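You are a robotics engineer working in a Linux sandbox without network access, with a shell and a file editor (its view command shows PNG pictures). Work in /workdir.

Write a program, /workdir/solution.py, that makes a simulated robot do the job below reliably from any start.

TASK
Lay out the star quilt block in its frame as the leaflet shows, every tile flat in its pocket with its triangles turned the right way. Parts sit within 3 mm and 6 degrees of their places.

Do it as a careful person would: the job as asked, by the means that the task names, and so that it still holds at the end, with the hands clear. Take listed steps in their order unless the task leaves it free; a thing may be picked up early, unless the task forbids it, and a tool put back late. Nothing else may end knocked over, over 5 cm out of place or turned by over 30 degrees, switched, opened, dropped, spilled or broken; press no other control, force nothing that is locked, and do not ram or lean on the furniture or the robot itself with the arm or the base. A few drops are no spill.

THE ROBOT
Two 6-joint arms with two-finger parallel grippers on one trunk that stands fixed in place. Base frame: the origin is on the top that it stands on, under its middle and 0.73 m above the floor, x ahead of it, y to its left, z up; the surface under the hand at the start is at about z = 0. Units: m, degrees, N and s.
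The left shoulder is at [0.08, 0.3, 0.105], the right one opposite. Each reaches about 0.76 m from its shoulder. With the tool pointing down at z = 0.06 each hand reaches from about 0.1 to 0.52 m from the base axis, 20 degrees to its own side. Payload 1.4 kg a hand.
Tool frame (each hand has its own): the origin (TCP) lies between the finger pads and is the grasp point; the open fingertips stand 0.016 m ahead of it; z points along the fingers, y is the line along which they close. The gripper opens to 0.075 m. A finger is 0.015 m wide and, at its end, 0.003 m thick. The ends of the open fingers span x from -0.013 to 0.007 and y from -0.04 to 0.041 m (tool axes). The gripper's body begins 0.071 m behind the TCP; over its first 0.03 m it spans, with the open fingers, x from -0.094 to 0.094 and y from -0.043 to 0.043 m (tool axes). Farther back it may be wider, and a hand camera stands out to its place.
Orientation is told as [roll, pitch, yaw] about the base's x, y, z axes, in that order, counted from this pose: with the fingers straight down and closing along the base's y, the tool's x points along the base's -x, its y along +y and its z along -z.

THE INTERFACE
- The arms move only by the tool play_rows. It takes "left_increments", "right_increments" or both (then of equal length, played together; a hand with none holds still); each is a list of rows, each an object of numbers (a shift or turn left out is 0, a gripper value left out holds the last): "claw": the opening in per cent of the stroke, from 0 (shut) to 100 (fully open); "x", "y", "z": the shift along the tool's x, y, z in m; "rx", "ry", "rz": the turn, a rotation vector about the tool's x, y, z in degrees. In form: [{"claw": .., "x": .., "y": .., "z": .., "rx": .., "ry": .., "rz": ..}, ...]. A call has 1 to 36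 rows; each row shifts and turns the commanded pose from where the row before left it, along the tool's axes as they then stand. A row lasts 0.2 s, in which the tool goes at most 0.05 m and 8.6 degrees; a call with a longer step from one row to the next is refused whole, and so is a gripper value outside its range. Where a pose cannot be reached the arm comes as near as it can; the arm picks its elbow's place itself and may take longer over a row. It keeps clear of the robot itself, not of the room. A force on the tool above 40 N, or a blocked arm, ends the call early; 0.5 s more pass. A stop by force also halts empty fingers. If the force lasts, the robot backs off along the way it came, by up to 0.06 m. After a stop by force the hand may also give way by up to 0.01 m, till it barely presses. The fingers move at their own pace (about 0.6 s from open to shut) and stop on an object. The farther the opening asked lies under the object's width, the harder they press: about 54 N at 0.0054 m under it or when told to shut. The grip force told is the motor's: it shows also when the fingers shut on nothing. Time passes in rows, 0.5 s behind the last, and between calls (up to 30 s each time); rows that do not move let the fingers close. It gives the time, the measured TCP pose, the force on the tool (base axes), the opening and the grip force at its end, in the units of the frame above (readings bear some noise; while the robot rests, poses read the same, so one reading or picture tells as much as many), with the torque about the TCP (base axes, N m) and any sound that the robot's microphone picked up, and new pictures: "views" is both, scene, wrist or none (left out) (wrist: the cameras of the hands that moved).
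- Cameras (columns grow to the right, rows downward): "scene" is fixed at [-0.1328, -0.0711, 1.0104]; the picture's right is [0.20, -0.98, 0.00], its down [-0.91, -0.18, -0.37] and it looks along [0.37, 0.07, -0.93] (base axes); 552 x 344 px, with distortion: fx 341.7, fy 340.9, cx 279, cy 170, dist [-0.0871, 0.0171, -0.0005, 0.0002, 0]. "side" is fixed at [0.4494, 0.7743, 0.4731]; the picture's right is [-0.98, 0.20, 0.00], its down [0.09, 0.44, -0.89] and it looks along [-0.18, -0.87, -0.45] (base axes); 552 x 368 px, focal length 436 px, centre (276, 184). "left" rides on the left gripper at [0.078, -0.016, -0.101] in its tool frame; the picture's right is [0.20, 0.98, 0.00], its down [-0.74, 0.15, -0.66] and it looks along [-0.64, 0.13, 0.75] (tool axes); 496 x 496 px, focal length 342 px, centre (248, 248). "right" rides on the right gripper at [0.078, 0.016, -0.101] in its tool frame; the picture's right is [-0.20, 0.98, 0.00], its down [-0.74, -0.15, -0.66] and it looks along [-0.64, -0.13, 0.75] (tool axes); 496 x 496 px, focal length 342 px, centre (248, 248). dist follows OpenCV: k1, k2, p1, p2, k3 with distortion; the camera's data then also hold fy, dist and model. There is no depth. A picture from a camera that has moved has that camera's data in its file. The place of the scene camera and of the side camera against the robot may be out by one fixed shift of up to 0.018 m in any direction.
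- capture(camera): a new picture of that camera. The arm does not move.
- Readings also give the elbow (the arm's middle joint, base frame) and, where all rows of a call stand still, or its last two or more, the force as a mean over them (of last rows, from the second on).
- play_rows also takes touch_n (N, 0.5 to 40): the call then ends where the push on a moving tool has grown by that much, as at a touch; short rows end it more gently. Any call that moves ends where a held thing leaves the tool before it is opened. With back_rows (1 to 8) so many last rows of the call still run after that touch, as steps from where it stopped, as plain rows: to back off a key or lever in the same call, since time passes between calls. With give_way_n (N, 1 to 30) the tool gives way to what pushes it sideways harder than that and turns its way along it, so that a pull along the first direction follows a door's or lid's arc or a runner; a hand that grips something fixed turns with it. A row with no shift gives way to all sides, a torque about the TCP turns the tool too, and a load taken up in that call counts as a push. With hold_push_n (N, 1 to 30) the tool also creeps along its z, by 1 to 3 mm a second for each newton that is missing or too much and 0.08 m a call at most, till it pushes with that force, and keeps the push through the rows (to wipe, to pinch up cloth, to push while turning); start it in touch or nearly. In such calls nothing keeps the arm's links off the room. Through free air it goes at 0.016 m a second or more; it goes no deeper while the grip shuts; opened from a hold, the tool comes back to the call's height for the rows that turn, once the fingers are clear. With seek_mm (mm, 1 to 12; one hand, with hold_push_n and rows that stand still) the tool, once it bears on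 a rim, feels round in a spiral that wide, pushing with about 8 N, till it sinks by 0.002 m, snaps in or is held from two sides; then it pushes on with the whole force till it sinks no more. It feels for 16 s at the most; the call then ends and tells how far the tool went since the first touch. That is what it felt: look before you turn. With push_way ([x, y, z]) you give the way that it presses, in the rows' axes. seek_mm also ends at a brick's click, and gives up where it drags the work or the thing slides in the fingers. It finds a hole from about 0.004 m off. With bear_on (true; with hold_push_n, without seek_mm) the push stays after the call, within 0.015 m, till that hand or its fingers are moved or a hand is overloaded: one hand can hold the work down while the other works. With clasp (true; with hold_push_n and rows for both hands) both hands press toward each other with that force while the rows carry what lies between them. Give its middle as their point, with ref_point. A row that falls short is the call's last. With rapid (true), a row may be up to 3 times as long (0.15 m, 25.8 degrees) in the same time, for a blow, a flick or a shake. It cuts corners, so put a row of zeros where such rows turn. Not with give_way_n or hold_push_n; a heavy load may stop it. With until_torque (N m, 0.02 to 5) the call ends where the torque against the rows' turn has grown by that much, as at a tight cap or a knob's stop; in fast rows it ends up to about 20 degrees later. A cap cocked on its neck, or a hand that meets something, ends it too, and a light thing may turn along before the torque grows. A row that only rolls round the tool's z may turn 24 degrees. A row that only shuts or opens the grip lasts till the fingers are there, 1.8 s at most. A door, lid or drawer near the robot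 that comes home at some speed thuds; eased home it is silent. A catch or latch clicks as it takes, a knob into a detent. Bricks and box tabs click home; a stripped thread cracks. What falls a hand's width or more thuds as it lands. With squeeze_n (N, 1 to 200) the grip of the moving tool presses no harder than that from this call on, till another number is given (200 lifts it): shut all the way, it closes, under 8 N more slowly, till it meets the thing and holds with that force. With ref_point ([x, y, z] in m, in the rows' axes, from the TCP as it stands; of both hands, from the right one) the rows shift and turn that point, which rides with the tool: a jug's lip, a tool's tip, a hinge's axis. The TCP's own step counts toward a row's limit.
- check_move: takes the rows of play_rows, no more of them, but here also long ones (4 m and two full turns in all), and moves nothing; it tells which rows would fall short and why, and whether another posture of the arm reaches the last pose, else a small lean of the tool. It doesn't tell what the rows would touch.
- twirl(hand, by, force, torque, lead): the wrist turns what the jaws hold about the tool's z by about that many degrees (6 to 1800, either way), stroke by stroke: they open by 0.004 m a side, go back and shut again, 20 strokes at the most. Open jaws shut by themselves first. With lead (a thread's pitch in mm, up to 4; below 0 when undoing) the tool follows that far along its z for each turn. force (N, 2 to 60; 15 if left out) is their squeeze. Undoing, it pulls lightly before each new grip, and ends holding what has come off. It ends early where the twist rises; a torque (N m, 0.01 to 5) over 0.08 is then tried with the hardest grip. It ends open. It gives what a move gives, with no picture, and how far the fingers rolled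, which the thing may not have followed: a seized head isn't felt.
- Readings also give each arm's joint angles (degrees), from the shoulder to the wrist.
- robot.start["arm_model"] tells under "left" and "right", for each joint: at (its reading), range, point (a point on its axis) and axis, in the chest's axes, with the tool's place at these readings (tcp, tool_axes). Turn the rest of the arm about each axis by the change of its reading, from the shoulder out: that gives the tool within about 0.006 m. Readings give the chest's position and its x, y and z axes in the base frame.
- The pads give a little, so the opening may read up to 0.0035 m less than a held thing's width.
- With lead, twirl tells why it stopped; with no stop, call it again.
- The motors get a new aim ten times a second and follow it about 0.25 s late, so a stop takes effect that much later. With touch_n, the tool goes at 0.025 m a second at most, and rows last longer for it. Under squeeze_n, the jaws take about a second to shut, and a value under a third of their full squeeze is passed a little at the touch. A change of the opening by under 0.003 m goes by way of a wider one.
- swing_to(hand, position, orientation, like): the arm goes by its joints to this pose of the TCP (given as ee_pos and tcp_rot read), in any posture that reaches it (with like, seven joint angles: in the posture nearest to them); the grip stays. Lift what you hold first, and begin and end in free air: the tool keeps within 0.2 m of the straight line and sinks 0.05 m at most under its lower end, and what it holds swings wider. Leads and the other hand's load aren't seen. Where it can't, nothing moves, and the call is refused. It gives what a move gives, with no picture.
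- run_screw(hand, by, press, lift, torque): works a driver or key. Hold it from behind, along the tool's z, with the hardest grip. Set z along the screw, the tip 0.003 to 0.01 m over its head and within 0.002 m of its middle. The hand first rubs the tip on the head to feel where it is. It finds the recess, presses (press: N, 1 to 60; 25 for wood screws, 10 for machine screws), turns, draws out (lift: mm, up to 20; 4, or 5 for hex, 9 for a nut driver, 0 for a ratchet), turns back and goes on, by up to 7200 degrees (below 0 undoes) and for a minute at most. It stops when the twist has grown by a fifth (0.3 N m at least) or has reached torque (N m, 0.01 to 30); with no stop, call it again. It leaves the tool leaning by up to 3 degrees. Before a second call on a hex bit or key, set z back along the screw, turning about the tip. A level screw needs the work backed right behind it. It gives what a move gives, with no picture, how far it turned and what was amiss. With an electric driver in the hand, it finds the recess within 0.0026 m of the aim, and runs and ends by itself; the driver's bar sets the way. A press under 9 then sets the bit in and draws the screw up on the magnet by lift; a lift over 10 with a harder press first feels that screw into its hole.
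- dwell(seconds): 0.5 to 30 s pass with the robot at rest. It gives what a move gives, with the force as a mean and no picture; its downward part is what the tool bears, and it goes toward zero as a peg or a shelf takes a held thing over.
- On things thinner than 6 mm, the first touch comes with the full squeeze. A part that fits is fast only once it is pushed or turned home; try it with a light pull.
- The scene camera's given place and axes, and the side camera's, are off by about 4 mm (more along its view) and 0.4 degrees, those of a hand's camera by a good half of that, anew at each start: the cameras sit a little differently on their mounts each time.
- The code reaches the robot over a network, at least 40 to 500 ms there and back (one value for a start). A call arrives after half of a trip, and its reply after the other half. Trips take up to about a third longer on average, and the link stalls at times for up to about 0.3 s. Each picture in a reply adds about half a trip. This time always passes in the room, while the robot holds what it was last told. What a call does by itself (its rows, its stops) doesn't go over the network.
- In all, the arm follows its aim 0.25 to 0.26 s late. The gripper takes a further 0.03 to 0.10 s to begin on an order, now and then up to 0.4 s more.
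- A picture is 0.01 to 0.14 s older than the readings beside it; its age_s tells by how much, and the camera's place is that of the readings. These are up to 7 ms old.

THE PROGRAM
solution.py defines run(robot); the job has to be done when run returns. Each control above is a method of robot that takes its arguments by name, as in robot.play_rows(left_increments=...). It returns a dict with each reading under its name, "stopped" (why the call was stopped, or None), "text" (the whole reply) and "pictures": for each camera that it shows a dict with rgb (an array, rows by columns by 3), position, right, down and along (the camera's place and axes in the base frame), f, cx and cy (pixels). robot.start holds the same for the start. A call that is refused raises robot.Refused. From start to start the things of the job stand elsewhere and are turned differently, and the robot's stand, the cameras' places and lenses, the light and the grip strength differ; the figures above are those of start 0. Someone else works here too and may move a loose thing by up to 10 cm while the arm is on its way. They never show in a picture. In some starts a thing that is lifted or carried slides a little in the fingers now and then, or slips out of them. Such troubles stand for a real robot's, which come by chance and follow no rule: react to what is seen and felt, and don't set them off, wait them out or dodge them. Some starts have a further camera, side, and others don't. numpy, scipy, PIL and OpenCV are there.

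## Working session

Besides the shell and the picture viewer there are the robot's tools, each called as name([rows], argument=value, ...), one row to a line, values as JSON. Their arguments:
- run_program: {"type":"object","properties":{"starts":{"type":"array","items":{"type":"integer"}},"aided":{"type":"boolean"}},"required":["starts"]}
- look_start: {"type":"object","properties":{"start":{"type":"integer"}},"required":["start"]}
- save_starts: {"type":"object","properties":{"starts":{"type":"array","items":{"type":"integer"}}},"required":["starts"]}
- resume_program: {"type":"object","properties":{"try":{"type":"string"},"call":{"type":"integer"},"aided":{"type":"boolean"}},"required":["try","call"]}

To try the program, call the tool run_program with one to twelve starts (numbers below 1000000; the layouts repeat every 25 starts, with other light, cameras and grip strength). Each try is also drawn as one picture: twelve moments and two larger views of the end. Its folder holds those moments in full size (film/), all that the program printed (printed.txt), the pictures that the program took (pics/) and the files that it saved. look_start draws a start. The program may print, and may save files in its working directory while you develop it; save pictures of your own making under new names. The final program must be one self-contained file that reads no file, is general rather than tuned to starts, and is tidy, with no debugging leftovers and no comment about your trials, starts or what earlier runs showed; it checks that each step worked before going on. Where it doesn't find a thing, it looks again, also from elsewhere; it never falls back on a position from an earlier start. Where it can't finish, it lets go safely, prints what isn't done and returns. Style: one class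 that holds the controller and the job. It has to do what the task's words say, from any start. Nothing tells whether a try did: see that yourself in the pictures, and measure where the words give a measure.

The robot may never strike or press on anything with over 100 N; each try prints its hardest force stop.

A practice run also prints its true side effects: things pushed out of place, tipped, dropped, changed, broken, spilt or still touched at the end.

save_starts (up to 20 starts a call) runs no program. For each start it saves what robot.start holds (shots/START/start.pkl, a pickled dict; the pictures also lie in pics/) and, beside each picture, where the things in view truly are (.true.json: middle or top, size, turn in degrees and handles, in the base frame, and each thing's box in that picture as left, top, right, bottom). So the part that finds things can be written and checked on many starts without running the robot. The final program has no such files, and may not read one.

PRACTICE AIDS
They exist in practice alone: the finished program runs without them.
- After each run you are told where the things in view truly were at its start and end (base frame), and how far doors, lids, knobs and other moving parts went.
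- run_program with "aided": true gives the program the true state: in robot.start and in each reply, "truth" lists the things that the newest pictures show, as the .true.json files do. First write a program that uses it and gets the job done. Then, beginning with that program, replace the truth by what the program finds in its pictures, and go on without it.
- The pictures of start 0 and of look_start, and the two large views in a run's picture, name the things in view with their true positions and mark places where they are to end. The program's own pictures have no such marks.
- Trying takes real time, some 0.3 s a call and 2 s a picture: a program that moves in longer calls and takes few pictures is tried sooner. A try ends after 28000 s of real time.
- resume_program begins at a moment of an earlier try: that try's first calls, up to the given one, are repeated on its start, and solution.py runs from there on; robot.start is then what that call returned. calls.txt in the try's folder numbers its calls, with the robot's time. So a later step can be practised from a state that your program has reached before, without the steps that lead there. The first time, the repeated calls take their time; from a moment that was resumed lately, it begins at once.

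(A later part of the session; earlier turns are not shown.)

```bash
cd /workdir && cmp solution.py dev/good_v4.py; ls runs | tail -50; wc -l src/*; cat src/4world.py
```

```text
018_start60
018_start61
019_start61
020_start62
020_start63
020_start64
020_start65
020_start66
020_start67
020_start68
020_start69
020_start70
020_start71
020_start72
020_start73
021_start74
021_start75
021_start76
021_start77
021_start78
021_start79
021_start80
021_start81
021_start82
021_start83
021_start84
021_start85
022_start64
023_start74
023_start76
023_start77
023_start78
023_start79
023_start82
023_start83
023_start84
024_start79
025_start86
025_start87
025_start88
025_start89
025_start90
025_start91
025_start92
025_start93
025_start94
025_start95
025_start96
025_start97
026_start96
  195 src/1head.py
  237 src/2arm.py
  325 src/3see.py
  286 src/4world.py
  177 src/5plan.py
  308 src/6job.py
 1528 total
    # ------------------------------------------------------------------ what is where

    def new_pocket(self, row, column):
        colour, corner = PATTERN[row][column].split()
        return Record(colour=colour, row=row, column=column, trouble=np.zeros((2, 4, len(STYLES))),
                      seat=flat((1.5 - row) * PITCH, (1.5 - column) * PITCH, SEAT, QUARTERS[corner] * np.pi / 2))

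    def new_tile(self, colour, T):
        tile = Record(colour=colour, pose=T, rough=True, pocket=None, seat=None, misses=0, play=0.0, weight=0.0,
                      trouble=np.zeros((2, 4, len(STYLES))), snags=np.zeros((2, 4, len(HOLDS))))
        self.tiles.append(tile)
        return tile

    def forget(self, tile):
        self.tiles = [other for other in self.tiles if other is not tile]

    def knows(self, tile):
        return any(other is tile for other in self.tiles)

    def frame(self):
        return flat(self.belief[-3], self.belief[-2], 0, self.belief[-1])

    def open_pockets(self, colour):
        return [pocket for pocket in self.pockets
                if pocket.colour == colour and not any(tile.pocket is pocket for tile in self.tiles)]

    def loose(self, colour=None):
        return [tile for tile in self.tiles if tile.pocket is None and colour in (None, tile.colour)]

    def lacking(self, colour):
        """How many tiles of this colour are neither placed nor known to lie somewhere."""
        held = [arm for arm in self.arms if arm.held and arm.held.colour == colour]
        return len(self.open_pockets(colour)) - len(self.loose(colour)) - len(held)

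    def over_frame(self, place, margin):
        return np.abs(carry(inverse(self.frame()), place)[:2]).max() < FRAME_BOX[0] + margin

    def strays(self):
        """The loose tiles that lie on the frame or on others, or don't lie flat; the highest first."""
        strays = [tile for tile in self.loose() if tilt_of(tile.pose) > STEEP
                  or self.over_frame(tile.pose[:3, 3], 0.012)
                  or any(tile.pose[2, 3] > other.pose[2, 3] + 0.014 for other in self.blockers(tile.pose, tile))]
        return sorted(strays, key=lambda tile: -tile.pose[2, 3])

    def update_tile(self, view, tile, fit):
        """Record a tile's measured pose, and whether that is its place in the block."""
        T = self.print_side(view, fit.pose) if tile.colour == "green" and self.wary else fit.pose
        if apart(tile.pose, T) > 0.015:
            tile.trouble[:] = tile.snags[:] = 0
        tile.pose = flat(*T[:3, 3], yaw_of(T)) if tilt_of(T) < 3.5 * DEG else T
        tile.rough, tile.misses, tile.pocket = False, 0, None
        for pocket in self.open_pockets(tile.colour):
            off = inverse(self.frame() @ pocket.seat) @ T
            turn = wrap(yaw_of(off), np.pi / 2 if tile.colour == "green" else 2 * np.pi)
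            if view.located and np.abs(off[:3, 3]).max() < 0.008 and abs(turn) < 5 * DEG and tilt_of(off) < 4 * DEG:
                self.test_seat(view, tile, pocket)

    def lies_at(self, view, colour, seat, boxes):
        """A tile's small offset from a seat, or None if it does not lie flat there. A picture tells
        distance poorly, so the fit is first slid along the line of sight to the seat's height."""
        snug = self.refine_tile(view, colour, seat, spread([0.4, 0.4, 0.15], [0.1, 0.1, 0.7]), boxes)
        free = self.refine_tile(view, colour, snug.pose, spread([2, 2, 3], 3), boxes)
        sight = free.pose[:3, 3] - view.eye[:3, 3]
        slide = (seat[2, 3] - free.pose[2, 3]) / sight[2]
        off = inverse(seat) @ nudged(free.pose, np.r_[slide * sight, 0, 0, 0])
        flat_in = abs(slide) < 0.025 and tilt_of(off) < 3.3 * DEG and np.abs(off[:2, 3]).max() < 0.002
        if flat_in and snug.score > 0.5 and max(snug.share, free.share) > 0.68:
            off = inverse(seat) @ snug.pose
            return np.clip(np.r_[off[:2, 3], yaw_of(off)], -PLAY, PLAY)
        return None

    def test_seat(self, view, tile, pocket):
        """Count the tile as placed if it lies flat in this pocket, and average its play there."""
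        seat = self.frame() @ pocket.seat
        play = self.lies_at(view, tile.colour, seat, self.boxes_near(seat, tile))
        if play is not None:
            weight = (0.15 / np.linalg.norm(seat[:3, 3] - view.eye[:3, 3])) ** 4
            tile.play = (tile.play * tile.weight + play * weight) / (tile.weight + weight)
            tile.weight = min(tile.weight + weight, 1.0)
            tile.pocket, tile.seat = pocket, pocket.seat @ flat(*tile.play[:2], 0, tile.play[2])
            tile.pose, tile.misses = self.frame() @ tile.seat, 0
        return play is not None

    def boxes_near(self, T, skip=None):
        """What may hide a part of a tile at this pose."""
        near = [tile for tile in self.tiles if tile is not skip
                and 0.02 < np.hypot(apart(tile.pose, T), 1.3 * (tile.pose[2, 3] - T[2, 3])) < 0.1]
        return [(self.frame(), FRAME_BOX)] + [(tile.pose, HALF) for tile in near]

    def behind_leaflet(self, view, place):
        eye, place = carry(inverse(self.bench), np.array([view.eye[:3, 3], place]))
        before, after = (point[0] - LEAFLET_FOOT - LEAFLET_SLOPE * point[2] for point in (eye, place))
        return after > 0 > before and abs((eye + (place - eye) * before / (before - after))[1]) < LEAFLET_HALF + 0.005

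    def patches(self, view, colour):
        """Places where this colour shows and no known tile accounts for it, the largest first."""
        mask = ((view.colours[colour] > 0.5) & (view.free > 0.5)).astype(np.uint8)
        near = view.eye[2, 3] < 0.6
        if near:
            mask = cv2.morphologyEx(mask, cv2.MORPH_OPEN, np.ones((5, 5), np.uint8))
        for _ in range(12):
            for tile in self.tiles:
                if tile.colour == colour:
                    self.blot(view, mask, tile.pose, 0.008 if tile.rough else 0.005)
            count, _, stats, centres = cv2.connectedComponentsWithStats(mask, connectivity=4)
            found = []
            for index in range(1, count):
                place = self.ground(view, centres[index] + 0.5, 0.043)
                if not self.over_frame(place, 0):
                    place = self.ground(view, centres[index] + 0.5, 0.027)
                distance = np.linalg.norm(place - view.eye[:3, 3])
                area = stats[index, cv2.CC_STAT_AREA] * (distance / view.focus[0]) ** 2
                reach = min(np.hypot(*(place - arm.points[0])[:2]) for arm in self.arms)
                if (area > 2.2e-4 and reach < 0.56 and place[0] > 0.04 and (distance < 0.34 or not near)
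                        and not self.behind_leaflet(view, place)):
                    found.append((area, tuple(place)))
            if not found:
                return
            place = raised(flat(*max(found)[1], 0), -0.008)
            yield place
            self.blot(view, mask, place, 0)

    def add_rough(self, colour, T):
        """Remember a likely tile, unless the place is taken or has proved empty."""
        taken = any(apart(tile.pose, T) < 0.035 for tile in self.tiles)
        if not taken and not any(dud == colour and apart(place, T) < 0.02 for dud, place in self.duds):
            self.new_tile(colour, T)

    def survey(self, picture):
        """Add the tiles that a picture from the scene camera shows."""
        view = self.view_of(picture)
        view.eye = self.scene_fix @ view.eye
        for colour in COLOURS:
            for place in self.patches(view, colour):
                found = self.search_tile(view, colour, place, spread([9, 9, 0.1], [0.1, 0.1, 150]))
                if found.score > 0.4:
                    self.add_rough(colour, found.pose)

    def frame_marks(self, view, frame):
        """The visible edges of the bars and of the placed tiles' tops, in the frame's axes."""
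        bars = self.bar_marks(view, frame)
        near = [tile for tile in self.tiles if apart(tile.pose, frame) < 0.2]
        marks = [bars[~self.shaded(view, carry(frame, bars[:, :3]), [(tile.pose, HALF) for tile in near])]]
        for index, tile in enumerate(near):
            if tile.pocket:
                own = self.tile_marks(view, tile.colour, tile.pose, count=6)
                own = own[own[:, 2] > HALF[2] - 1e-4]
                own[:, :9] = (own[:, :9].reshape(-1, 3) @ tile.seat[:3, :3].T).reshape(-1, 9)
                own[:, :3] += tile.seat[:3, 3]
                own[own[:, 13] >= 0, 13] += len(EDGES) * index
                marks.append(own)
        marks = np.vstack(marks)
        uv = self.project(view, carry(frame, marks[:, :3]))
        return marks[(np.abs(uv - view.centre) < 2 * view.centre).all(1)]

    def match_frame(self, view, cov, pivot):
        """Fit the frame to a hand camera's picture. When unsure, try many starts and whole-pocket shifts."""
        frame = self.frame()
        marks = self.frame_marks(view, frame)

        def fit(first, reaches):
            return self.align(view, frame, cov, lambda T: marks, reaches, pivot, first)

        def merit(found):
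            return found.support - 0.7 * found.lacking - found.strain

        if max(cov[0, 0], cov[1, 1]) < 0.003 ** 2:
            return max((fit(frame, (5, 3, 2, 2)), fit(frame, (12, 7, 4, 2, 2))), key=merit)
        starts = self.random.multivariate_normal(np.zeros(6), cov, 12) * np.linspace(0, 1, 12)[:, None]
        best = max((fit(nudged(frame, step, pivot), (22, 14, 8, 4, 2, 2)) for step in starts), key=merit)
        for _ in range(2):
            best = max((fit(best.pose @ flat(x, y, 0, 0), (8, 4, 2, 2))
                        for x in (0, -PITCH, PITCH) for y in (0, -PITCH, PITCH)), key=merit)
        return best

    def locate(self, arm, view):
        """Learn the hand's true pose and the frame's from a picture. False if the frame does not show."""
        pivot = self.tool(arm)[:3, 3]
        slopes = np.zeros((6, len(self.belief)))
        slopes[:, arm.part] = -self.error_slopes(arm, arm.joints[None])[0]
        slopes[:2, -3:-1] = np.eye(2)
        slopes[:, -1] = *np.cross([0, 0, 1], pivot - self.frame()[:3, 3]), 0, 0, 1
        pushed = np.diag(np.r_[np.zeros(len(self.belief) - 3), FRAME_DOUBT ** 2])
        for doubt in (self.doubt, self.doubt + pushed):
            cov = slopes @ doubt @ slopes.T + spread(0.3, 0.05)
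            fit = self.match_frame(view, cov, pivot)
            if fit.support + fit.lacking < (15 if cov[0, 0] + cov[1, 1] < 0.003 ** 2 else 40):
                return False
            if fit.share > 0.55 and fit.strain < 40:
                gain = doubt @ slopes.T @ np.linalg.inv(cov)
                self.belief = self.belief + gain @ fit.step
                self.doubt = doubt - gain @ (cov - fit.cov) @ gain.T
                view.eye = self.tool(arm) @ arm.mount
                for tile in self.tiles:
                    if tile.pocket:
                        tile.pose = self.frame() @ tile.seat
                return True
        return False

    def in_sight(self, view, tile):
        top = carry(tile.pose, CORNERS)[np.argsort(heights(tile.pose))[4:]]
        points = np.vstack([top + share * (top.mean(0) - top) for share in (0, 0.4, 0.8)])
        clear = sample(view.free, self.project(view, points)) > 0.99
        clear &= ~self.shaded(view, points, self.boxes_near(tile.pose, tile))
        near = np.linalg.norm(tile.pose[:3, 3] - view.eye[:3, 3]) < (0.23 if tile.pocket else 0.3)
        return near and clear[:4].sum() >= 3 and clear[4:].all() and (view.located or not tile.pocket)

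    def second_thought(self, view, colour, T, fit, boxes):
        """After a mishap, a poor fit near this pose gives way to a clearly better one in any attitude."""
        around = self.project(view, T[:3, 3] + SQUARE * [0.016, 0.016, 0.005])
        if self.wary and (fit.share < 0.8 or not fit.good) and (sample(view.free, around) > 0.99).all():
            fallen = self.fit_fallen(view, colour, T[:3, 3] + [0, 0, 0.008], boxes)
            if fallen.good and apart(fallen.pose, T) < 0.04 and (fallen.merit > fit.merit + 0.1 or not fit.good):
                return fallen
        return fit

    def recheck(self, view, tile):
        """Measure a known tile again; forget it if it is no longer there."""
        if tile.pocket and self.test_seat(view, tile, tile.pocket):
            return True
        boxes = self.boxes_near(tile.pose, tile)
        fit = None if tile.rough else self.refine_tile(view, tile.colour, tile.pose, spread([2, 2, 3], 4), boxes)
        if fit is None or fit.share < 0.8 or not fit.good:
            wide = self.fit_tile(view, tile.colour, tile.pose, spread([10, 10, 6], [7, 7, 150]), boxes)
            fit = wide if fit is None or wide.merit > fit.merit + 0.1 else fit
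        fit = self.second_thought(view, tile.colour, tile.pose, fit, boxes)
        if fit.good:
            self.update_tile(view, tile, fit)
        elif fit.score < 0.3 or tile.misses >= 2:
            self.forget(tile)
        else:
            tile.misses += 1
        return fit.good

    def refresh(self, view):
        """Bring the list of tiles up to date with a hand camera's picture; gives those that were measured."""
        measured = [tile for tile in self.tiles if self.in_sight(view, tile) and self.recheck(view, tile)]
        for colour in COLOURS:
            for place in self.patches(view, colour):
                boxes = self.boxes_near(place)
                fit = self.fit_tile(view, colour, raised(place, 0.003), spread([12, 12, 9], [8, 8, 150]), boxes)
                fit = self.second_thought(view, colour, place, fit, boxes)
                if fit.good:
                    same = [tile for tile in self.loose(colour) if apart(tile.pose, fit.pose) < 0.03]
                    measured.append(same[0] if same else self.new_tile(colour, fit.pose))
                    self.update_tile(view, measured[-1], fit)
                elif self.lacking(colour) > 0 and fit.score > 0.3:
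                    self.add_rough(colour, place)
        for tile in measured:
            for other in self.loose():
                if (np.linalg.norm(gap(tile.pose, other.pose)[:3] * [1, 1, 2.5]) < 0.035
                        and not any(other is seen for seen in measured)):
                    self.forget(other)
        return measured

    def fit_held(self, arm, view):
        """Measure how the tile sits between the fingers."""
        held, tool = arm.held, self.tool(arm)
        axes, boxes = np.kron(np.eye(2), tool[:3, :3]), self.boxes_near(tool)
        last = tool @ held.grip
        centred = tool @ pose(held.grip[:3, :3], held.grip[:3, 3] * [1, 0, 1])
        view.jaws = tool
        fit = self.refine_tile(view, held.colour, centred, axes @ spread([2, 0.6, 2], [1, 3, 1]) @ axes.T, boxes, last)
        for cov in (spread([2.5, 0.7, 2.5], [1.5, 3, 2]), spread([8, 1, 6], [7, 15, 10])):
            if fit.share < 0.75:
                wide = self.fit_tile(view, held.colour, centred, axes @ cov @ axes.T, boxes)
                fit = wide if wide.merit > fit.merit + 0.05 else fit
        view.jaws, held.sure = None, fit.score > 0.35 and fit.share > 0.6
        if held.sure:
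            held.grip = inverse(tool) @ fit.pose
        self.blot(view, view.free, tool @ held.grip, 0.0015)

    def look(self, arm):
        """Take a picture with a hand's camera and learn all that it shows."""
        picture = self.robot.capture(camera=arm.hand)["pictures"][arm.hand]
        if arm.looks < 6 and arm.opening > STROKE - 0.003:
            self.fit_mount(arm, picture)
        tool = self.tool(arm)
        view = self.view_of(picture, tool @ arm.mount)
        if arm.held:
            self.fit_held(arm, view)
        self.mask_gripper(view, tool, arm.opening)
        view.located = self.locate(arm, view)
        arm.looks += view.located
        view.measured = self.refresh(view) if arm.looks and self.scene_fix is not None else []
        return view
```

```bash
cd /workdir && cat src/1head.py src/3see.py
```

```text
"""Lay out the star quilt block: blue pinwheel, gold points, green corners.

The scene camera gives the rough layout. Each hand camera is then fitted to the
known shapes (fingers, frame, tiles), which tells where the hand truly is, so
every grasp and every insertion is steered by sight and checked afterwards.
Poses are 4 x 4 matrices in the base frame, in metres and radians.
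"""
from types import SimpleNamespace as Record

import cv2
import numpy as np
from scipy.optimize import linear_sum_assignment
from scipy.spatial.transform import Rotation

HANDS = ("left", "right")
SIDE = {"left": 1, "right": -1}
DEG = np.pi / 180
DOWN = np.diag([-1.0, 1.0, -1.0])

# A tile's coloured corner is at (+x, +y) in its own axes.
HALF = np.array([0.022, 0.022, 0.010])
SQUARE = np.array([[1, 1, 1], [-1, 1, 1], [-1, -1, 1], [1, -1, 1]])
CORNERS = np.vstack([SQUARE * [0.02186, 0.02186, 0.010], SQUARE * [0.0216, 0.0216, -0.009]])
FACE_NORMALS = np.array([[0, 0, 1], [0, 0, 1], [0, 1, 0], [-1, 0, 0],
                         [0, -1, 0], [1, 0, 0], [0, 0, -1]], float)
OUTSIDE, FLANK, CREAM, PRINT = range(4)
# The colour step from each print to its surroundings, chosen to be blind to the printed dots.
FADE = {"blue": (0.5, 0, -1), "gold": (-1, -0.3, 0.35), "green": (0.5, -1, 0.3)}
# Each edge: its two corners, the face on its left and the face on its right.
EDGES = np.array([[0, 1, 0, 2], [1, 2, 1, 3], [2, 3, 1, 4], [3, 0, 0, 5], [1, 3, 0, 1],
                  [4, 5, 2, 6], [5, 6, 3, 6], [6, 7, 4, 6], [7, 4, 5, 6],
                  [0, 4, 2, 5], [1, 5, 3, 2], [2, 6, 4, 3], [3, 7, 5, 4]])
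# Four spots on each face, at which its colour is tried.
SPOTS = np.array([[[13, 13, 10], [15, -7, 10], [-7, 15, 10], [5, 5, 10]],
                  [[-13, -13, 10], [-15, 7, 10], [7, -15, 10], [-5, -5, 10]],
                  *(SQUARE[:, [0, 2, 1]] * [14, 22, 4] @ Rotation.from_euler("z", angle, degrees=True).as_matrix()
                    for angle in (0, 270, 180, 90)),
                  SQUARE * [13, 13, -10]]).reshape(-1, 3) * 1e-3

# The frame and its surroundings, in the frame's axes: the origin lies on the table under its middle.
PITCH = 0.0525
BAR = ((0.0036, 0.0246), (0.0026, 0.0258))
FRAME_BOX = np.array([0.1125, 0.1125, 0.026])
BOARD_BOX = np.array([0.125, 0.335, 0.011])
SEAT = 0.029
PLAY = np.array([0.0008, 0.0008, 1.5 * DEG])
LEAFLET_FOOT, LEAFLET_SLOPE, LEAFLET_HALF, LEAFLET_TOP = 0.128, 0.6, 0.215, 0.27
BACK_WALL, SIDE_WALL = 0.33, -0.58

# The leaflet's block, far row first: each tile's colour and where its coloured corner points.
PATTERN = (("green NW", "gold SW", "gold SE", "green NW"),
           ("gold NE", "blue NE", "blue SE", "gold NW"),
           ("gold SE", "blue NW", "blue SW", "gold SW"),
           ("green NW", "gold NW", "gold NE", "green NW"))
QUARTERS = {"NW": 0, "SW": 1, "SE": 2, "NE": 3}
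COLOURS = ("blue", "gold", "green")

# The hand camera, the outline of one shut finger and the hand's hull, in tool axes.
CAMERA_AT = np.array([0.0782, -0.0163, -0.1002])
CAMERA_AXES = np.array([[0.2030, 0.9792, 0.0], [-0.7386, 0.1531, -0.6565], [-0.6429, 0.1333, 0.7543]])
FINGER = np.array([[6.6, 21.7, -46.3], [6.5, 7.2, -11.7], [6.4, 2.4, 15.7],
                   [5.4, 0.0, 15.5], [-7.1, 0.0, 14.9], [-45.2, 1.8, -29.9]]) * 1e-3
FINGER_ROOT = np.array([[-70, 2, -60], [7, 0, -66], [7, 26, -66]]) * 1e-3
FINGER_HULL = np.array([[6.5, 2.4, 15.5], [-7, 1.5, 15], [0, 0, 15.5], [6.5, 4.2, 5], [-15, 2, 5],
                        [6.5, 7, -12], [-23, 3, -4], [-33, 3, -15], [-45, 4, -30], [-58, 4, -36],
                        [-70, 5, -42], [-82, 5, -47], [-94, 6, -52], [7, 26, -60], [-45, 20, -60]]) * 1e-3
BODY_HULL = np.array([[-94, 43, -71], [-94, 15, -71], [94, 30, -90], [94, 0, -90], [50, 20, -110]]) * 1e-3
BODY_ROW = 377
WRIST = np.array([-0.044, 0, 0])
FINGERTIP = 0.0155
PAD_GIVE = 0.0004
STROKE = 0.075

# The arms. What is learnt of each: joint offsets, sag of three joints, the camera's turn,
# and a joint error that is forgotten as the joint moves on.
JOINTS = [0, 1, 3, 4, 5, 6]
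BACKLASH = np.array([0.14, 0.04, 0.02, 0.04, 0.03, 0.06]) * DEG
ARM_DOUBT = np.r_[[2.0] * 6, [3.0] * 3, [0.25] * 3, 0.08, 0.3, 0.3, 0.3, 0.12, 0.12] * DEG
ARM_MEMORY = np.r_[[np.inf] * 12, 1, 15, 15, 15, 1, 1] * DEG
FRAME_DOUBT = np.array([0.015, 0.015, 2 * DEG])
# How far the hand may trail its command in free air.
LAG = np.r_[[0.005] * 3, [1 * DEG] * 3]
MAST = np.array([0.0, 0.0])

# The height of the fingertips on the way: as a rule, and while a tile may stand or lean somewhere.
LOW_ROAD, HIGH_ROAD = 0.068, 0.105
# Grasp styles: lean about the closing line, shift off the middle, skew to the flanks, and cost.
# The shifted ones are for tiles in cramped places, which are then put down and gripped anew.
STYLES = ((0, 0, 0, 0), (-10, 0, 0, 0.2), (10, 0, 0, 0.3), (-20, 0, 0, 0.7), (20, 0, 0, 0.9),
          (15, 0.011, 0, 1.5), (25, 0.011, 0, 2), (15, 0.009, 20, 3), (15, 0.009, -20, 3),
          (25, 0.009, 20, 3.5), (25, 0.009, -20, 3.5))
CRAMPED = np.array(STYLES)[:, 1] > 0
# Holds for stray tiles: lean about the closing line, shift along the flank, and how much shallower.
HOLDS = np.array([(lean * DEG, along, back) for lean in range(-180, 180, 10)
                  for along in (-0.012, 0, 0.012) for back in (0, 0.004)])
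STEEP = 24 * DEG
# The planning costs of putting a tile down on the way, and of what cannot be done.
REGRIP = 4.0
NEVER = 1000.0
# Seconds without a newly placed tile, after which a colour is given up.
PATIENCE = 600.0


def pose(turn=np.eye(3), at=(0, 0, 0)):
    out = np.tile(np.eye(4), np.shape(turn)[:-2] + (1, 1))
    out[..., :3, :3], out[..., :3, 3] = turn, at
    return out


def spin(vector):
    return Rotation.from_rotvec(vector).as_matrix()


def turn_of(matrix):
    return Rotation.from_matrix(matrix[..., :3, :3]).as_rotvec()


def flat(x, y, z, yaw):
    return pose(spin([0, 0, yaw]), (x, y, z))


def inverse(T):
    return pose(T[:3, :3].T, -T[:3, :3].T @ T[:3, 3])


def carry(T, points):
    if T.ndim > 2:
        return points @ T[:, :3, :3].transpose(0, 2, 1) + T[:, None, :3, 3]
    return points @ T[:3, :3].T + T[:3, 3]


def raised(T, height):
    out = T.copy()
    out[..., 2, 3] += height
    return out


def nudged(T, step, pivot=None):
    """T shifted by step[:3] and turned by step[3:] about the pivot (base axes)."""
    pivot = T[:3, 3] if pivot is None else pivot
    turn = spin(step[3:])
    return pose(turn @ T[:3, :3], turn @ (T[:3, 3] - pivot) + pivot + step[:3])


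def gap(T, goal):
    """The step that nudges T onto the goal."""
    turn = turn_of(goal[..., :3, :3] @ np.swapaxes(T[..., :3, :3], -1, -2))
    return np.concatenate([goal[..., :3, 3] - T[..., :3, 3], turn], -1)


def apart(A, B):
    """The level distance between two poses."""
    return np.linalg.norm(A[..., :2, 3] - B[..., :2, 3], axis=-1)


def yaw_of(T):
    return np.arctan2(T[..., 1, 0] - T[..., 0, 1], T[..., 0, 0] + T[..., 1, 1])


def tilt_of(T):
    return np.arccos(np.clip(T[..., 2, 2], -1, 1))


def heights(T):
    """The heights of a tile's corners."""
    return carry(T, HALF * np.sign(CORNERS))[..., 2]


def wrap(angle, period=2 * np.pi):
    return (angle + period / 2) % period - period / 2


def ramp(value, low, high):
    return np.clip((value - low) / (high - low), 0, 1)


def above_box(points, half):
    """The distance from a box that is open downwards; negative inside."""
    out = np.concatenate([np.abs(points[..., :2]), points[..., 2:]], -1) - half
    return np.linalg.norm(np.maximum(out, 0), axis=-1) + np.minimum(out.max(-1), 0)


def spread(shift, turn):
    """A covariance from deviations in millimetres and degrees."""
    return np.diag(np.r_[np.ones(3) * shift * 1e-3, np.ones(3) * turn * DEG] ** 2)


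def sample(image, uv):
    """Bilinear values of an image at pixel places of any shape; 0 outside."""
    points = np.clip(uv, -99, 9999).reshape(-1, 2).astype(np.float32) - 0.5
    count = len(points)
    points = np.pad(points, ((0, -count % 512 + 512 * (count == 0)), (0, 0))).reshape(-1, 512, 2)
    values = cv2.remap(image, points, None, cv2.INTER_LINEAR)
    return values.reshape((-1,) + image.shape[2:])[:count].reshape(uv.shape[:-1] + image.shape[2:])

    # ------------------------------------------------------------------ pictures

    def view_of(self, picture, eye=None):
        """A picture with its camera model and the colour maps that the fits use."""
        if eye is None:
            axes = np.transpose([picture["right"], picture["down"], picture["along"]])
            eye = pose(Rotation.from_matrix(axes).as_matrix(), picture["position"])
        rgb = cv2.GaussianBlur(picture["rgb"].astype(np.float32), (0, 0), 0.7)
        log = np.log(rgb + 8)
        red, blue = log[..., 0] - log[..., 1], log[..., 2] - log[..., 1]
        colours = {"gold": ramp(-blue - 0.5 * np.abs(red), 0.53, 0.73) * ramp(red, -0.05, 0.05),
                   "green": ramp(np.minimum(-red, -blue), 0.16, 0.30),
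                   "blue": ramp((blue - red) / 2, 0.15, 0.30)}
        free = np.zeros(rgb.shape[:2], np.float32)
        free[2:BODY_ROW, 2:-2], free[-2:] = 1, 0
        return Record(rgb=rgb, light=log.max(2), pale=log[..., 2], colours=colours, free=free, eye=eye, jaws=None,
                      focus=np.array([picture["f"], picture.get("fy", picture["f"])]),
                      centre=np.array([picture["cx"], picture["cy"]]),
                      dist=np.array(picture.get("dist", np.zeros(5)), float))

    def project(self, view, points):
        local = (points - view.eye[:3, 3]) @ view.eye[:3, :3]
        xy = local[..., :2] / np.maximum(local[..., 2:], 1e-3)
        if view.dist.any():
            k1, k2, p1, p2, k3 = view.dist
            x, y = xy[..., 0], xy[..., 1]
            r = np.minimum(x * x + y * y, 1.5)
            xy = xy * (1 + r * (k1 + r * (k2 + r * k3)))[..., None] + np.stack(
                [2 * p1 * x * y + p2 * (r + 2 * x * x), p1 * (r + 2 * y * y) + 2 * p2 * x * y], -1)
        return xy * view.focus + view.centre

    def ground(self, view, uv, height):
        """Where the ray through a pixel meets the level plane at this height."""
        matrix = np.array([[view.focus[0], 0, view.centre[0]], [0, view.focus[1], view.centre[1]], [0, 0, 1]])
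        xy = cv2.undistortPoints(np.array([[uv]], float), matrix, view.dist)[0, 0]
        ray = view.eye[:3, :3] @ np.r_[xy, 1]
        return view.eye[:3, 3] + ray * (height - view.eye[2, 3]) / min(ray[2], -0.05)

    def from_above(self, view, image, centre, size, step, height):
        """The image as seen from straight above; rows run along x, columns along y."""
        x, y = (c + np.arange(-round(s / step), round(s / step) + 1) * step for c, s in zip(centre, size))
        points = np.stack(np.broadcast_arrays(x[:, None], y[None, :], height), -1)
        return sample(image, self.project(view, points)), x, y

    def mask_gripper(self, view, tool, opening):
        hidden = np.zeros(view.free.shape, np.uint8)
        for side in (1, -1):
            outline = (np.vstack([FINGER, FINGER_ROOT]) + [0, opening / 2, 0]) * [1, side, 1]
            cv2.fillPoly(hidden, [self.project(view, carry(tool, outline)).round().astype(np.int32)], 1)
        view.free = view.free * (1 - cv2.dilate(hidden, np.ones((7, 7), np.uint8)))

    def blot(self, view, image, T, margin):
        """Clear from an image the outline of a tile, grown by a margin."""
        corners = carry(T, CORNERS + margin * np.sign(CORNERS))
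        if ((corners - view.eye[:3, 3]) @ view.eye[:3, 2]).min() > 0.02:
            cv2.fillConvexPoly(image, cv2.convexHull(self.project(view, corners).round().astype(np.int32)), 0)

    def shaded(self, view, points, boxes):
        """Which points lie behind one of these boxes (pose, half size), as the camera sees them."""
        hit = np.zeros(len(points), bool)
        for box, half in boxes:
            back = inverse(box)
            eye = carry(back, view.eye[:3, 3])
            way = carry(back, points) - eye
            way[np.abs(way) < 1e-9] = 1e-9
            low, high = (-half - 0.001 - eye) / way, (half + 0.001 - eye) / way
            enter, leave = np.minimum(low, high).max(1), np.maximum(low, high).min(1)
            hit |= (enter < leave) & (enter < 0.985) & (leave > 0)
        return hit

    # ------------------------------------------------------------------ edge fitting

    def marks(self, points, along, outward, tint, weight=1.0, group=-1, lenience=0.0):
        """Rows of edge marks: place, direction, side, the colour step towards that side, weight, a group
        whose colour step is taken from the picture (-1: as given), and how much any other near edge counts."""
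        parts = [np.broadcast_to(part, (len(points), 3)) for part in (points, along, outward, tint)]
        return np.column_stack(parts + [np.broadcast_to(part, len(points)) for part in (weight, group, lenience)])

    def seek_edges(self, view, T, marks, reach):
        """For each mark: the pixel of the nearest matching edge, its normal and its weight."""
        points = carry(T, marks[:, :3])
        uv = self.project(view, points)
        along = self.project(view, points + 1e-4 * marks[:, 3:6] @ T[:3, :3].T) - uv
        outward = self.project(view, points + 1e-4 * marks[:, 6:9] @ T[:3, :3].T) - uv
        along /= np.linalg.norm(along, axis=1, keepdims=True) + 1e-12
        normal = along[:, ::-1] * [-1, 1]
        normal *= np.where((normal * outward).sum(1) < 0, -1, 1)[:, None]
        steps = np.arange(-reach - 1, reach + 1.1, 0.5)
        line = uv[:, None] + steps[:, None] * normal[:, None]
        profile = sum(sample(view.rgb, line + shift * along[:, None]) for shift in (-1.5, 0, 1.5)) / 3
        clear = sample(view.free, line) > 0.99
        tint = marks[:, 9:12].copy()
        rise = profile[:, steps >= 1.5][:, :4].mean(1) - profile[:, steps <= -1.5][:, -4:].mean(1)
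        for group in np.unique(marks[marks[:, 13] >= 0, 13]):
            members = marks[:, 13] == group
            if (members & clear.all(1)).any():
                tint[members] = np.median(rise[members & clear.all(1)], axis=0)
        tint /= np.linalg.norm(tint, axis=1, keepdims=True) + 1e-9
        change = (profile[:, 2:] - profile[:, :-2]) * (clear[:, 2:] & clear[:, :-2])[..., None]
        slope = (change * tint[:, None]).sum(2)
        if reach <= 2:
            slope = np.maximum(slope, marks[:, 14:] * np.linalg.norm(change, axis=2))
        steps = steps[1:-1]
        rows = np.arange(len(marks))
        peak = 1 + (slope * (1 - 0.35 * (steps / (reach + 1)) ** 2))[:, 1:-1].argmax(1)
        before, top, after = (slope[rows, peak + k] for k in (-1, 0, 1))
        offset = steps[peak] + 0.25 * np.clip((after - before) / (2 * top - before - after + 1e-6), -2, 2)
        contrast = top / (profile[rows, peak + 1].mean(1) + 20)
        seen = clear[:, np.abs(np.r_[-99, steps, 99]) <= 1.5].all(1)
        weight = marks[:, 12] * ramp(contrast, 0.02, 0.08) * seen * (top >= np.maximum(before, after))
        return uv + offset[:, None] * normal, normal, weight, marks[:, 12] * seen

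    def align(self, view, prior, cov, marks_at, reaches, pivot=None, first=None):
        """Fit a pose to the picture's edges. The prior has this covariance about the pivot."""
        pivot = prior[:3, 3] if pivot is None else pivot
        step = np.zeros(6) if first is None else gap(pose(at=pivot), first @ inverse(prior) @ pose(at=pivot))
        trust = total = np.linalg.inv(cov)
        support = seen = 0.0
        for reach in reaches:
            T = nudged(prior, step, pivot)
            marks = marks_at(T)
            if len(marks) < 6:
                break
            target, normal, weight, visible = self.seek_edges(view, T, marks, reach)
            for scale in np.array([0.8, 0.5, 0.35, 0.35]) * reach:
                points = carry(nudged(prior, step, pivot), marks[:, :3])
                uv = self.project(view, points)
                miss = ((uv - target) * normal).sum(1)
                pull = np.stack([((self.project(view, points + 1e-5 * axis) - uv) * normal).sum(1) * 1e5
                                 for axis in np.eye(3)], 1)
                slope = np.hstack([pull, np.cross(points - pivot - step[:3], pull)])
                share = weight / (1 + (miss / scale) ** 2) ** 2 / max(0.5 * reach - 0.5, 0.5) ** 2
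                total = slope.T @ (slope * share[:, None]) + trust
                step = step - np.linalg.solve(total, slope.T @ (share * miss) + trust @ step)
            support, seen = (weight * (np.abs(miss) < 1.3)).sum(), visible.sum()
        return Record(pose=nudged(prior, step, pivot), step=step, cov=np.linalg.inv(total),
                      support=support, share=support / max(seen, 1e-6), lacking=seen - support,
                      strain=step @ trust @ step)

    def finger_marks(self, opening):
        marks = []
        for side in (1, -1):
            outline = (FINGER + [0, opening / 2, 0]) * [1, side, 1]
            outward = np.array([[0, 1, 0], [0, 1, 0], [0, 0, 1], [0, -1, 0.3], [0, -1, 0]]) * [1, side, 1]
            for a, b, count, out in zip(outline, outline[1:], (8, 10, 2, 4, 12), outward):
                points = np.linspace(a, b, count + 2)[1:-1]
                marks.append(self.marks(points, (b - a) / np.linalg.norm(b - a), out, (1, 1, 1)))
        return np.vstack(marks)

    def fit_mount(self, arm, picture):
        """Find where the camera sits on the hand from the fingers' outline; keep the best finding."""
        view, marks = self.view_of(picture, arm.bracket), self.finger_marks(arm.opening)
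        fit = self.align(view, np.eye(4), spread(2.5, 0.2), lambda T: marks, (12, 8, 5, 3, 2, 2),
                         pivot=arm.bracket[:3, 3])
        if fit.support > arm.mount_support:
            arm.mount, arm.mount_support = inverse(fit.pose) @ arm.bracket, fit.support
            view.eye = arm.mount
            self.mask_gripper(view, np.eye(4), arm.opening)
            arm.window = view

    # ------------------------------------------------------------------ tiles

    def face_labels(self, colour, eye, up, least):
        """What each face shows to cameras at these places (tile axes). Thin faces count as unseen,
        and the felt of the flanks and the back shows its colour only where it faces up."""
        way = eye[..., None, :] - FACE_NORMALS * HALF
        facing = (way * FACE_NORMALS).sum(-1) / np.linalg.norm(way, axis=-1)
        labels = np.where(up @ FACE_NORMALS.T > 0.6, PRINT, FLANK)
        labels[..., :2] = PRINT, PRINT if colour == "green" else CREAM
        return np.where(facing * 2 * HALF[2] > least, labels, OUTSIDE)

    def tile_scores(self, view, colour, turns, places, blur):
        """How well tiles at these poses match the picture, judged `blur` metres either side of each edge."""
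        maps = np.dstack([view.colours[colour], view.light, view.pale, view.free])
        uv = self.project(view, np.einsum("mij,kj->mki", turns, np.vstack([CORNERS, SPOTS])) + places[:, None])
        eye = np.einsum("mji,mj->mi", turns, view.eye[:3, 3] - places)
        labels = self.face_labels(colour, eye, turns[:, 2], 0.7 * blur)
        left, right = labels[:, EDGES[:, 2], None], labels[:, EDGES[:, 3], None]
        start, way = uv[:, EDGES[:, 0]], uv[:, EDGES[:, 1]] - uv[:, EDGES[:, 0]]
        length = np.linalg.norm(way, axis=-1, keepdims=True) + 1e-6
        width = np.maximum(blur * view.focus[0] / np.linalg.norm(eye, axis=1), 1.0)
        across = (way[..., ::-1] * [1, -1] / length * width[:, None, None])[:, :, None]
        line = start[:, :, None] + np.linspace(0.14, 0.86, 5)[:, None] * way[:, :, None]
        across = across * np.where(left > right, 1, -1)[..., None]
        inner, outer = np.maximum(left, right), np.minimum(left, right)
        a, b = sample(maps, line + across), sample(maps, line - across)
        dye, shade = a[..., 0] - b[..., 0], a[..., 1] - b[..., 1]
        own = np.where(inner == PRINT, a[..., 0], 1 - a[..., 0])
        score = np.select([outer == FLANK, inner == PRINT, inner == CREAM],
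                          [own * ramp(shade, 0, 0.3), dye, own * ramp(np.abs(a[..., 2] - b[..., 2]), -0.03, 0.25)],
                          np.maximum(dye, ramp(-shade, 0, 0.3)))
        weight = length * (left != right) * np.array([0, 0.4, 0.7, 1])[inner]
        seen = a[..., 3] * b[..., 3]
        total = 5 * weight.sum((1, 2)) + 1e-6
        edges = (weight * (seen * score + (1 - seen) * 0.45)).sum((1, 2)) / total
        spots = sample(maps, uv[:, 8:])
        inside, tried = spots[..., 0].copy(), np.repeat(labels > FLANK, 4, 1)
        if colour != "green":
            inside[:, 4:8] = 1 - np.maximum(inside[:, 4:8], ramp(
                spots[:, :4, 1].mean(1, keepdims=True) - spots[:, 4:8, 1], 0.0, 0.25))
        inside = (tried * (spots[..., 3] * inside + (1 - spots[..., 3]) * 0.7)).sum(1) / (tried.sum(1) + 1e-6)
        return 0.7 * edges + 0.3 * (2 * inside - 1), (weight * seen).sum((1, 2)) / total

    def search_tile(self, view, colour, prior, cov, count=500, rounds=7):
        """An annealed random search for a tile's pose around a prior."""
        root, trust = np.linalg.cholesky(cov), np.linalg.inv(cov)
        pixel = np.linalg.norm(prior[:3, 3] - view.eye[:3, 3]) / view.focus[0]
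        wide = min(np.sqrt(max(cov[0, 0], cov[1, 1])) * 0.5, 0.005)
        steps = self.random.standard_normal((3 * count, 6)) @ root.T
        steps[0] = 0
        for blur in np.geomspace(max(wide, 1.5 * pixel), max(0.0009, pixel), rounds):
            turns = spin(steps[:, 3:] * [1, 1, 0]) @ spin(steps[:, 3:] * [0, 0, 1]) @ prior[:3, :3]
            scores, seen = self.tile_scores(view, colour, turns, prior[:3, 3] + steps[:, :3], blur)
            best = np.argsort(0.004 * ((steps @ trust) * steps).sum(1) - scores)[:count // 16]
            top = best[0]
            found = Record(pose=pose(turns[top], prior[:3, 3] + steps[top, :3]), score=scores[top], seen=seen[top])
            limit = np.minimum(np.sqrt(np.diag(cov)) * 0.5, 0.45 * blur * np.array([1, 1, 1, 50, 50, 40]))
            noise = self.random.standard_normal((count, 6)) * limit
            sight = prior[:3, 3] - view.eye[:3, 3]
            noise[:, :3] += noise[:, 2:3] * np.r_[sight[:2] / min(sight[2], -0.05), 0]
            noise[:len(best)] = 0
            steps = steps[np.resize(best, count)] + noise
        return found

    def tile_marks(self, view, colour, T, others=(), count=14):
        labels = self.face_labels(colour, carry(inverse(T), view.eye[:3, 3]), T[2, :3], 0.0006)
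        marks = [np.zeros((0, 15))]
        for index, (a, b, left, right) in enumerate(EDGES):
            inner, outer = sorted((labels[left], labels[right]), reverse=True)
            if inner == outer:
                continue
            points = np.linspace(CORNERS[a], CORNERS[b], (count // 2 if index >= 9 else count) + 2)[1:-1]
            along = (CORNERS[b] - CORNERS[a]) / np.linalg.norm(CORNERS[b] - CORNERS[a])
            outward = np.cross(along, FACE_NORMALS[left] if labels[left] == inner else -FACE_NORMALS[right])
            known = outer == FLANK or (inner, outer) == (PRINT, OUTSIDE)
            marks.append(self.marks(points, along, outward, FADE[colour] if inner == PRINT else (-1, -1, -1),
                                    0.3 if inner == FLANK else 0.7, -1 if known else index, 0.7))
        marks = np.vstack(marks)
        if view.jaws is not None:
            into = inverse(view.jaws) @ T
            points, outward = carry(into, marks[:, :3]), marks[:, 6:9] @ into[1, :3]
            pressed = (np.abs(outward) > 0.9) & (points[:, 0] < FINGER[:, 0].max()) & (marks[:, 2] > 0.009)
            marks[pressed, :3] -= PAD_GIVE * marks[pressed, 6:9]
        return marks[~self.shaded(view, carry(T, marks[:, :3]), others)]

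    def fit_tile(self, view, colour, prior, cov, others=()):
        """A tile's pose in a hand camera's picture, with a score from 0 to 1."""
        found = self.search_tile(view, colour, prior, cov)
        centre = nudged(prior, np.r_[0, 0, 0, 0, 0, yaw_of(found.pose @ inverse(prior))])
        return self.refine_tile(view, colour, centre, cov, others, found.pose)

    def fit_fallen(self, view, colour, place, others):
        """A tile's pose when it may lean, lie on top of others, stand on a flank or lie on its face."""
        guesses = [(np.eye(3), 18, height, 0.01) for height in (0.024, 0.035, 0.046)]
        guesses += [(spin([np.pi, 0, 0]), 15, height, 0.01) for height in (0.022, 0.04)]
        guesses += [(spin([np.pi / 2, 0, 0]) @ spin([0, 0, k * np.pi / 2]), 5, 0.036, 0.02) for k in range(4)]
        sight, fits = place - view.eye[:3, 3], []
        for turn, tilt, height, half in guesses:
            top = place + sight * (height + half - place[2]) / sight[2]
            found = self.search_tile(view, colour, pose(turn, top - [0, 0, half]),
                                     spread([12, 12, 7], [tilt, tilt, 150]), count=800, rounds=9)
            fit = self.refine_tile(view, colour, found.pose, spread([4, 4, 6], 8), others)
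            unsteady = wrap(tilt_of(fit.pose), np.pi / 2) / (45 * DEG)
            fit.merit -= 0.1 * (tilt_of(fit.pose) > 50 * DEG) + 0.15 * unsteady ** 2
            fits.append(fit)
        return max(fits, key=lambda fit: fit.merit)

    def print_side(self, view, T):
        """A green tile's pose, turned over if the dots of its print show that it lies the other way up."""
        eye = carry(inverse(T), view.eye[:3, 3])
        run = np.linspace(-0.017, 0.017, 35)
        face = np.stack(np.broadcast_arrays(run[:, None], run, np.sign(eye[2]) * HALF[2]), -1)
        uv = self.project(view, carry(T, face))
        light, clear = sample(view.light, uv), sample(view.free, uv) > 0.99
        if np.linalg.norm(eye) > 0.23 or abs(eye[2]) < 0.3 * np.linalg.norm(eye) or clear.mean() < 0.7:
            return T
        dotted = np.percentile((light - cv2.blur(light, (9, 9)))[clear], 96) > 0.11
        return T if dotted == (eye[2] > 0) else T @ pose(spin([np.pi, 0, 0]))

    def refine_tile(self, view, colour, prior, cov, others=(), first=None):
        fit = self.align(view, prior, cov, lambda T: self.tile_marks(view, colour, T, others),
                         (4, 3, 2, 2), first=first)
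        pixel = np.linalg.norm(fit.pose[:3, 3] - view.eye[:3, 3]) / view.focus[0]
        scores, seen = self.tile_scores(view, colour, fit.pose[None, :3, :3], fit.pose[None, :3, 3],
                                        max(0.0012, 2 * pixel))
        fit.score, fit.seen = scores[0], seen[0]
        fit.merit = fit.score + fit.share
        fit.good = fit.score > 0.55 and fit.share > 0.6 and fit.merit > 1.25 and fit.seen > 0.65
        return fit

    # ------------------------------------------------------------------ frame

    def bar_marks(self, view, T):
        """The edges of the white bars that the camera can see."""
        eye = carry(inverse(T), view.eye[:3, 3])
        run = np.add.outer(np.arange(4) - 1.5, np.linspace(-0.36, 0.36, 6)).ravel() * PITCH
        marks = []
        for axis in (0, 1):
            across, along = np.eye(3)[axis], np.eye(3)[1 - axis]
            for side in (1, -1):
                for middle in (-PITCH, 0, PITCH):
                    half, height = max(BAR, key=lambda c: (side * (middle - eye[axis]) + c[0]) / (eye[2] - c[1]))
                    points = np.outer(run, along) + (middle + side * half) * across + [0, 0, height]
                    marks.append(self.marks(points, along, side * across, (-0.3, -0.5, -1)))
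        return np.vstack(marks)

    def find_frame(self, view):
        """The frame's pose in a picture from the scene camera, with a score from 0 to 1."""
        step = 0.003
        image, x, y = self.from_above(view, view.pale, (0.3, 0), (0.27, 0.54), step, BAR[0][1])
        image = np.clip(image - cv2.GaussianBlur(image, (0, 0), 5), -0.25, 0.25)
        grid = np.stack(np.meshgrid(*[np.arange(-38, 39) * step] * 2, [0], indexing="ij"), -1)[:, :, 0]
        best = Record(score=-1)
        for yaw in np.arange(-42, 45, 3) * DEG:
            local = np.abs(grid @ spin([0, 0, yaw]))[..., :2]
            off = np.minimum(local, np.abs(local - PITCH)).min(-1)
            template = np.exp(-(off / 0.005) ** 2) * (local.max(-1) < 2 * PITCH)
            scores = cv2.matchTemplate(image, template.astype(np.float32), cv2.TM_CCOEFF_NORMED)
            row, column = np.unravel_index(scores.argmax(), scores.shape)
            if scores[row, column] > best.score:
                best = Record(score=scores[row, column], pose=flat(x[row + 38], y[column + 38], 0, yaw))
        best.pose = self.align(view, best.pose, spread([3, 3, 0.01], [0.01, 0.01, 2]),
                               lambda T: self.bar_marks(view, T), (2, 2, 2)).pose
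        return best
```

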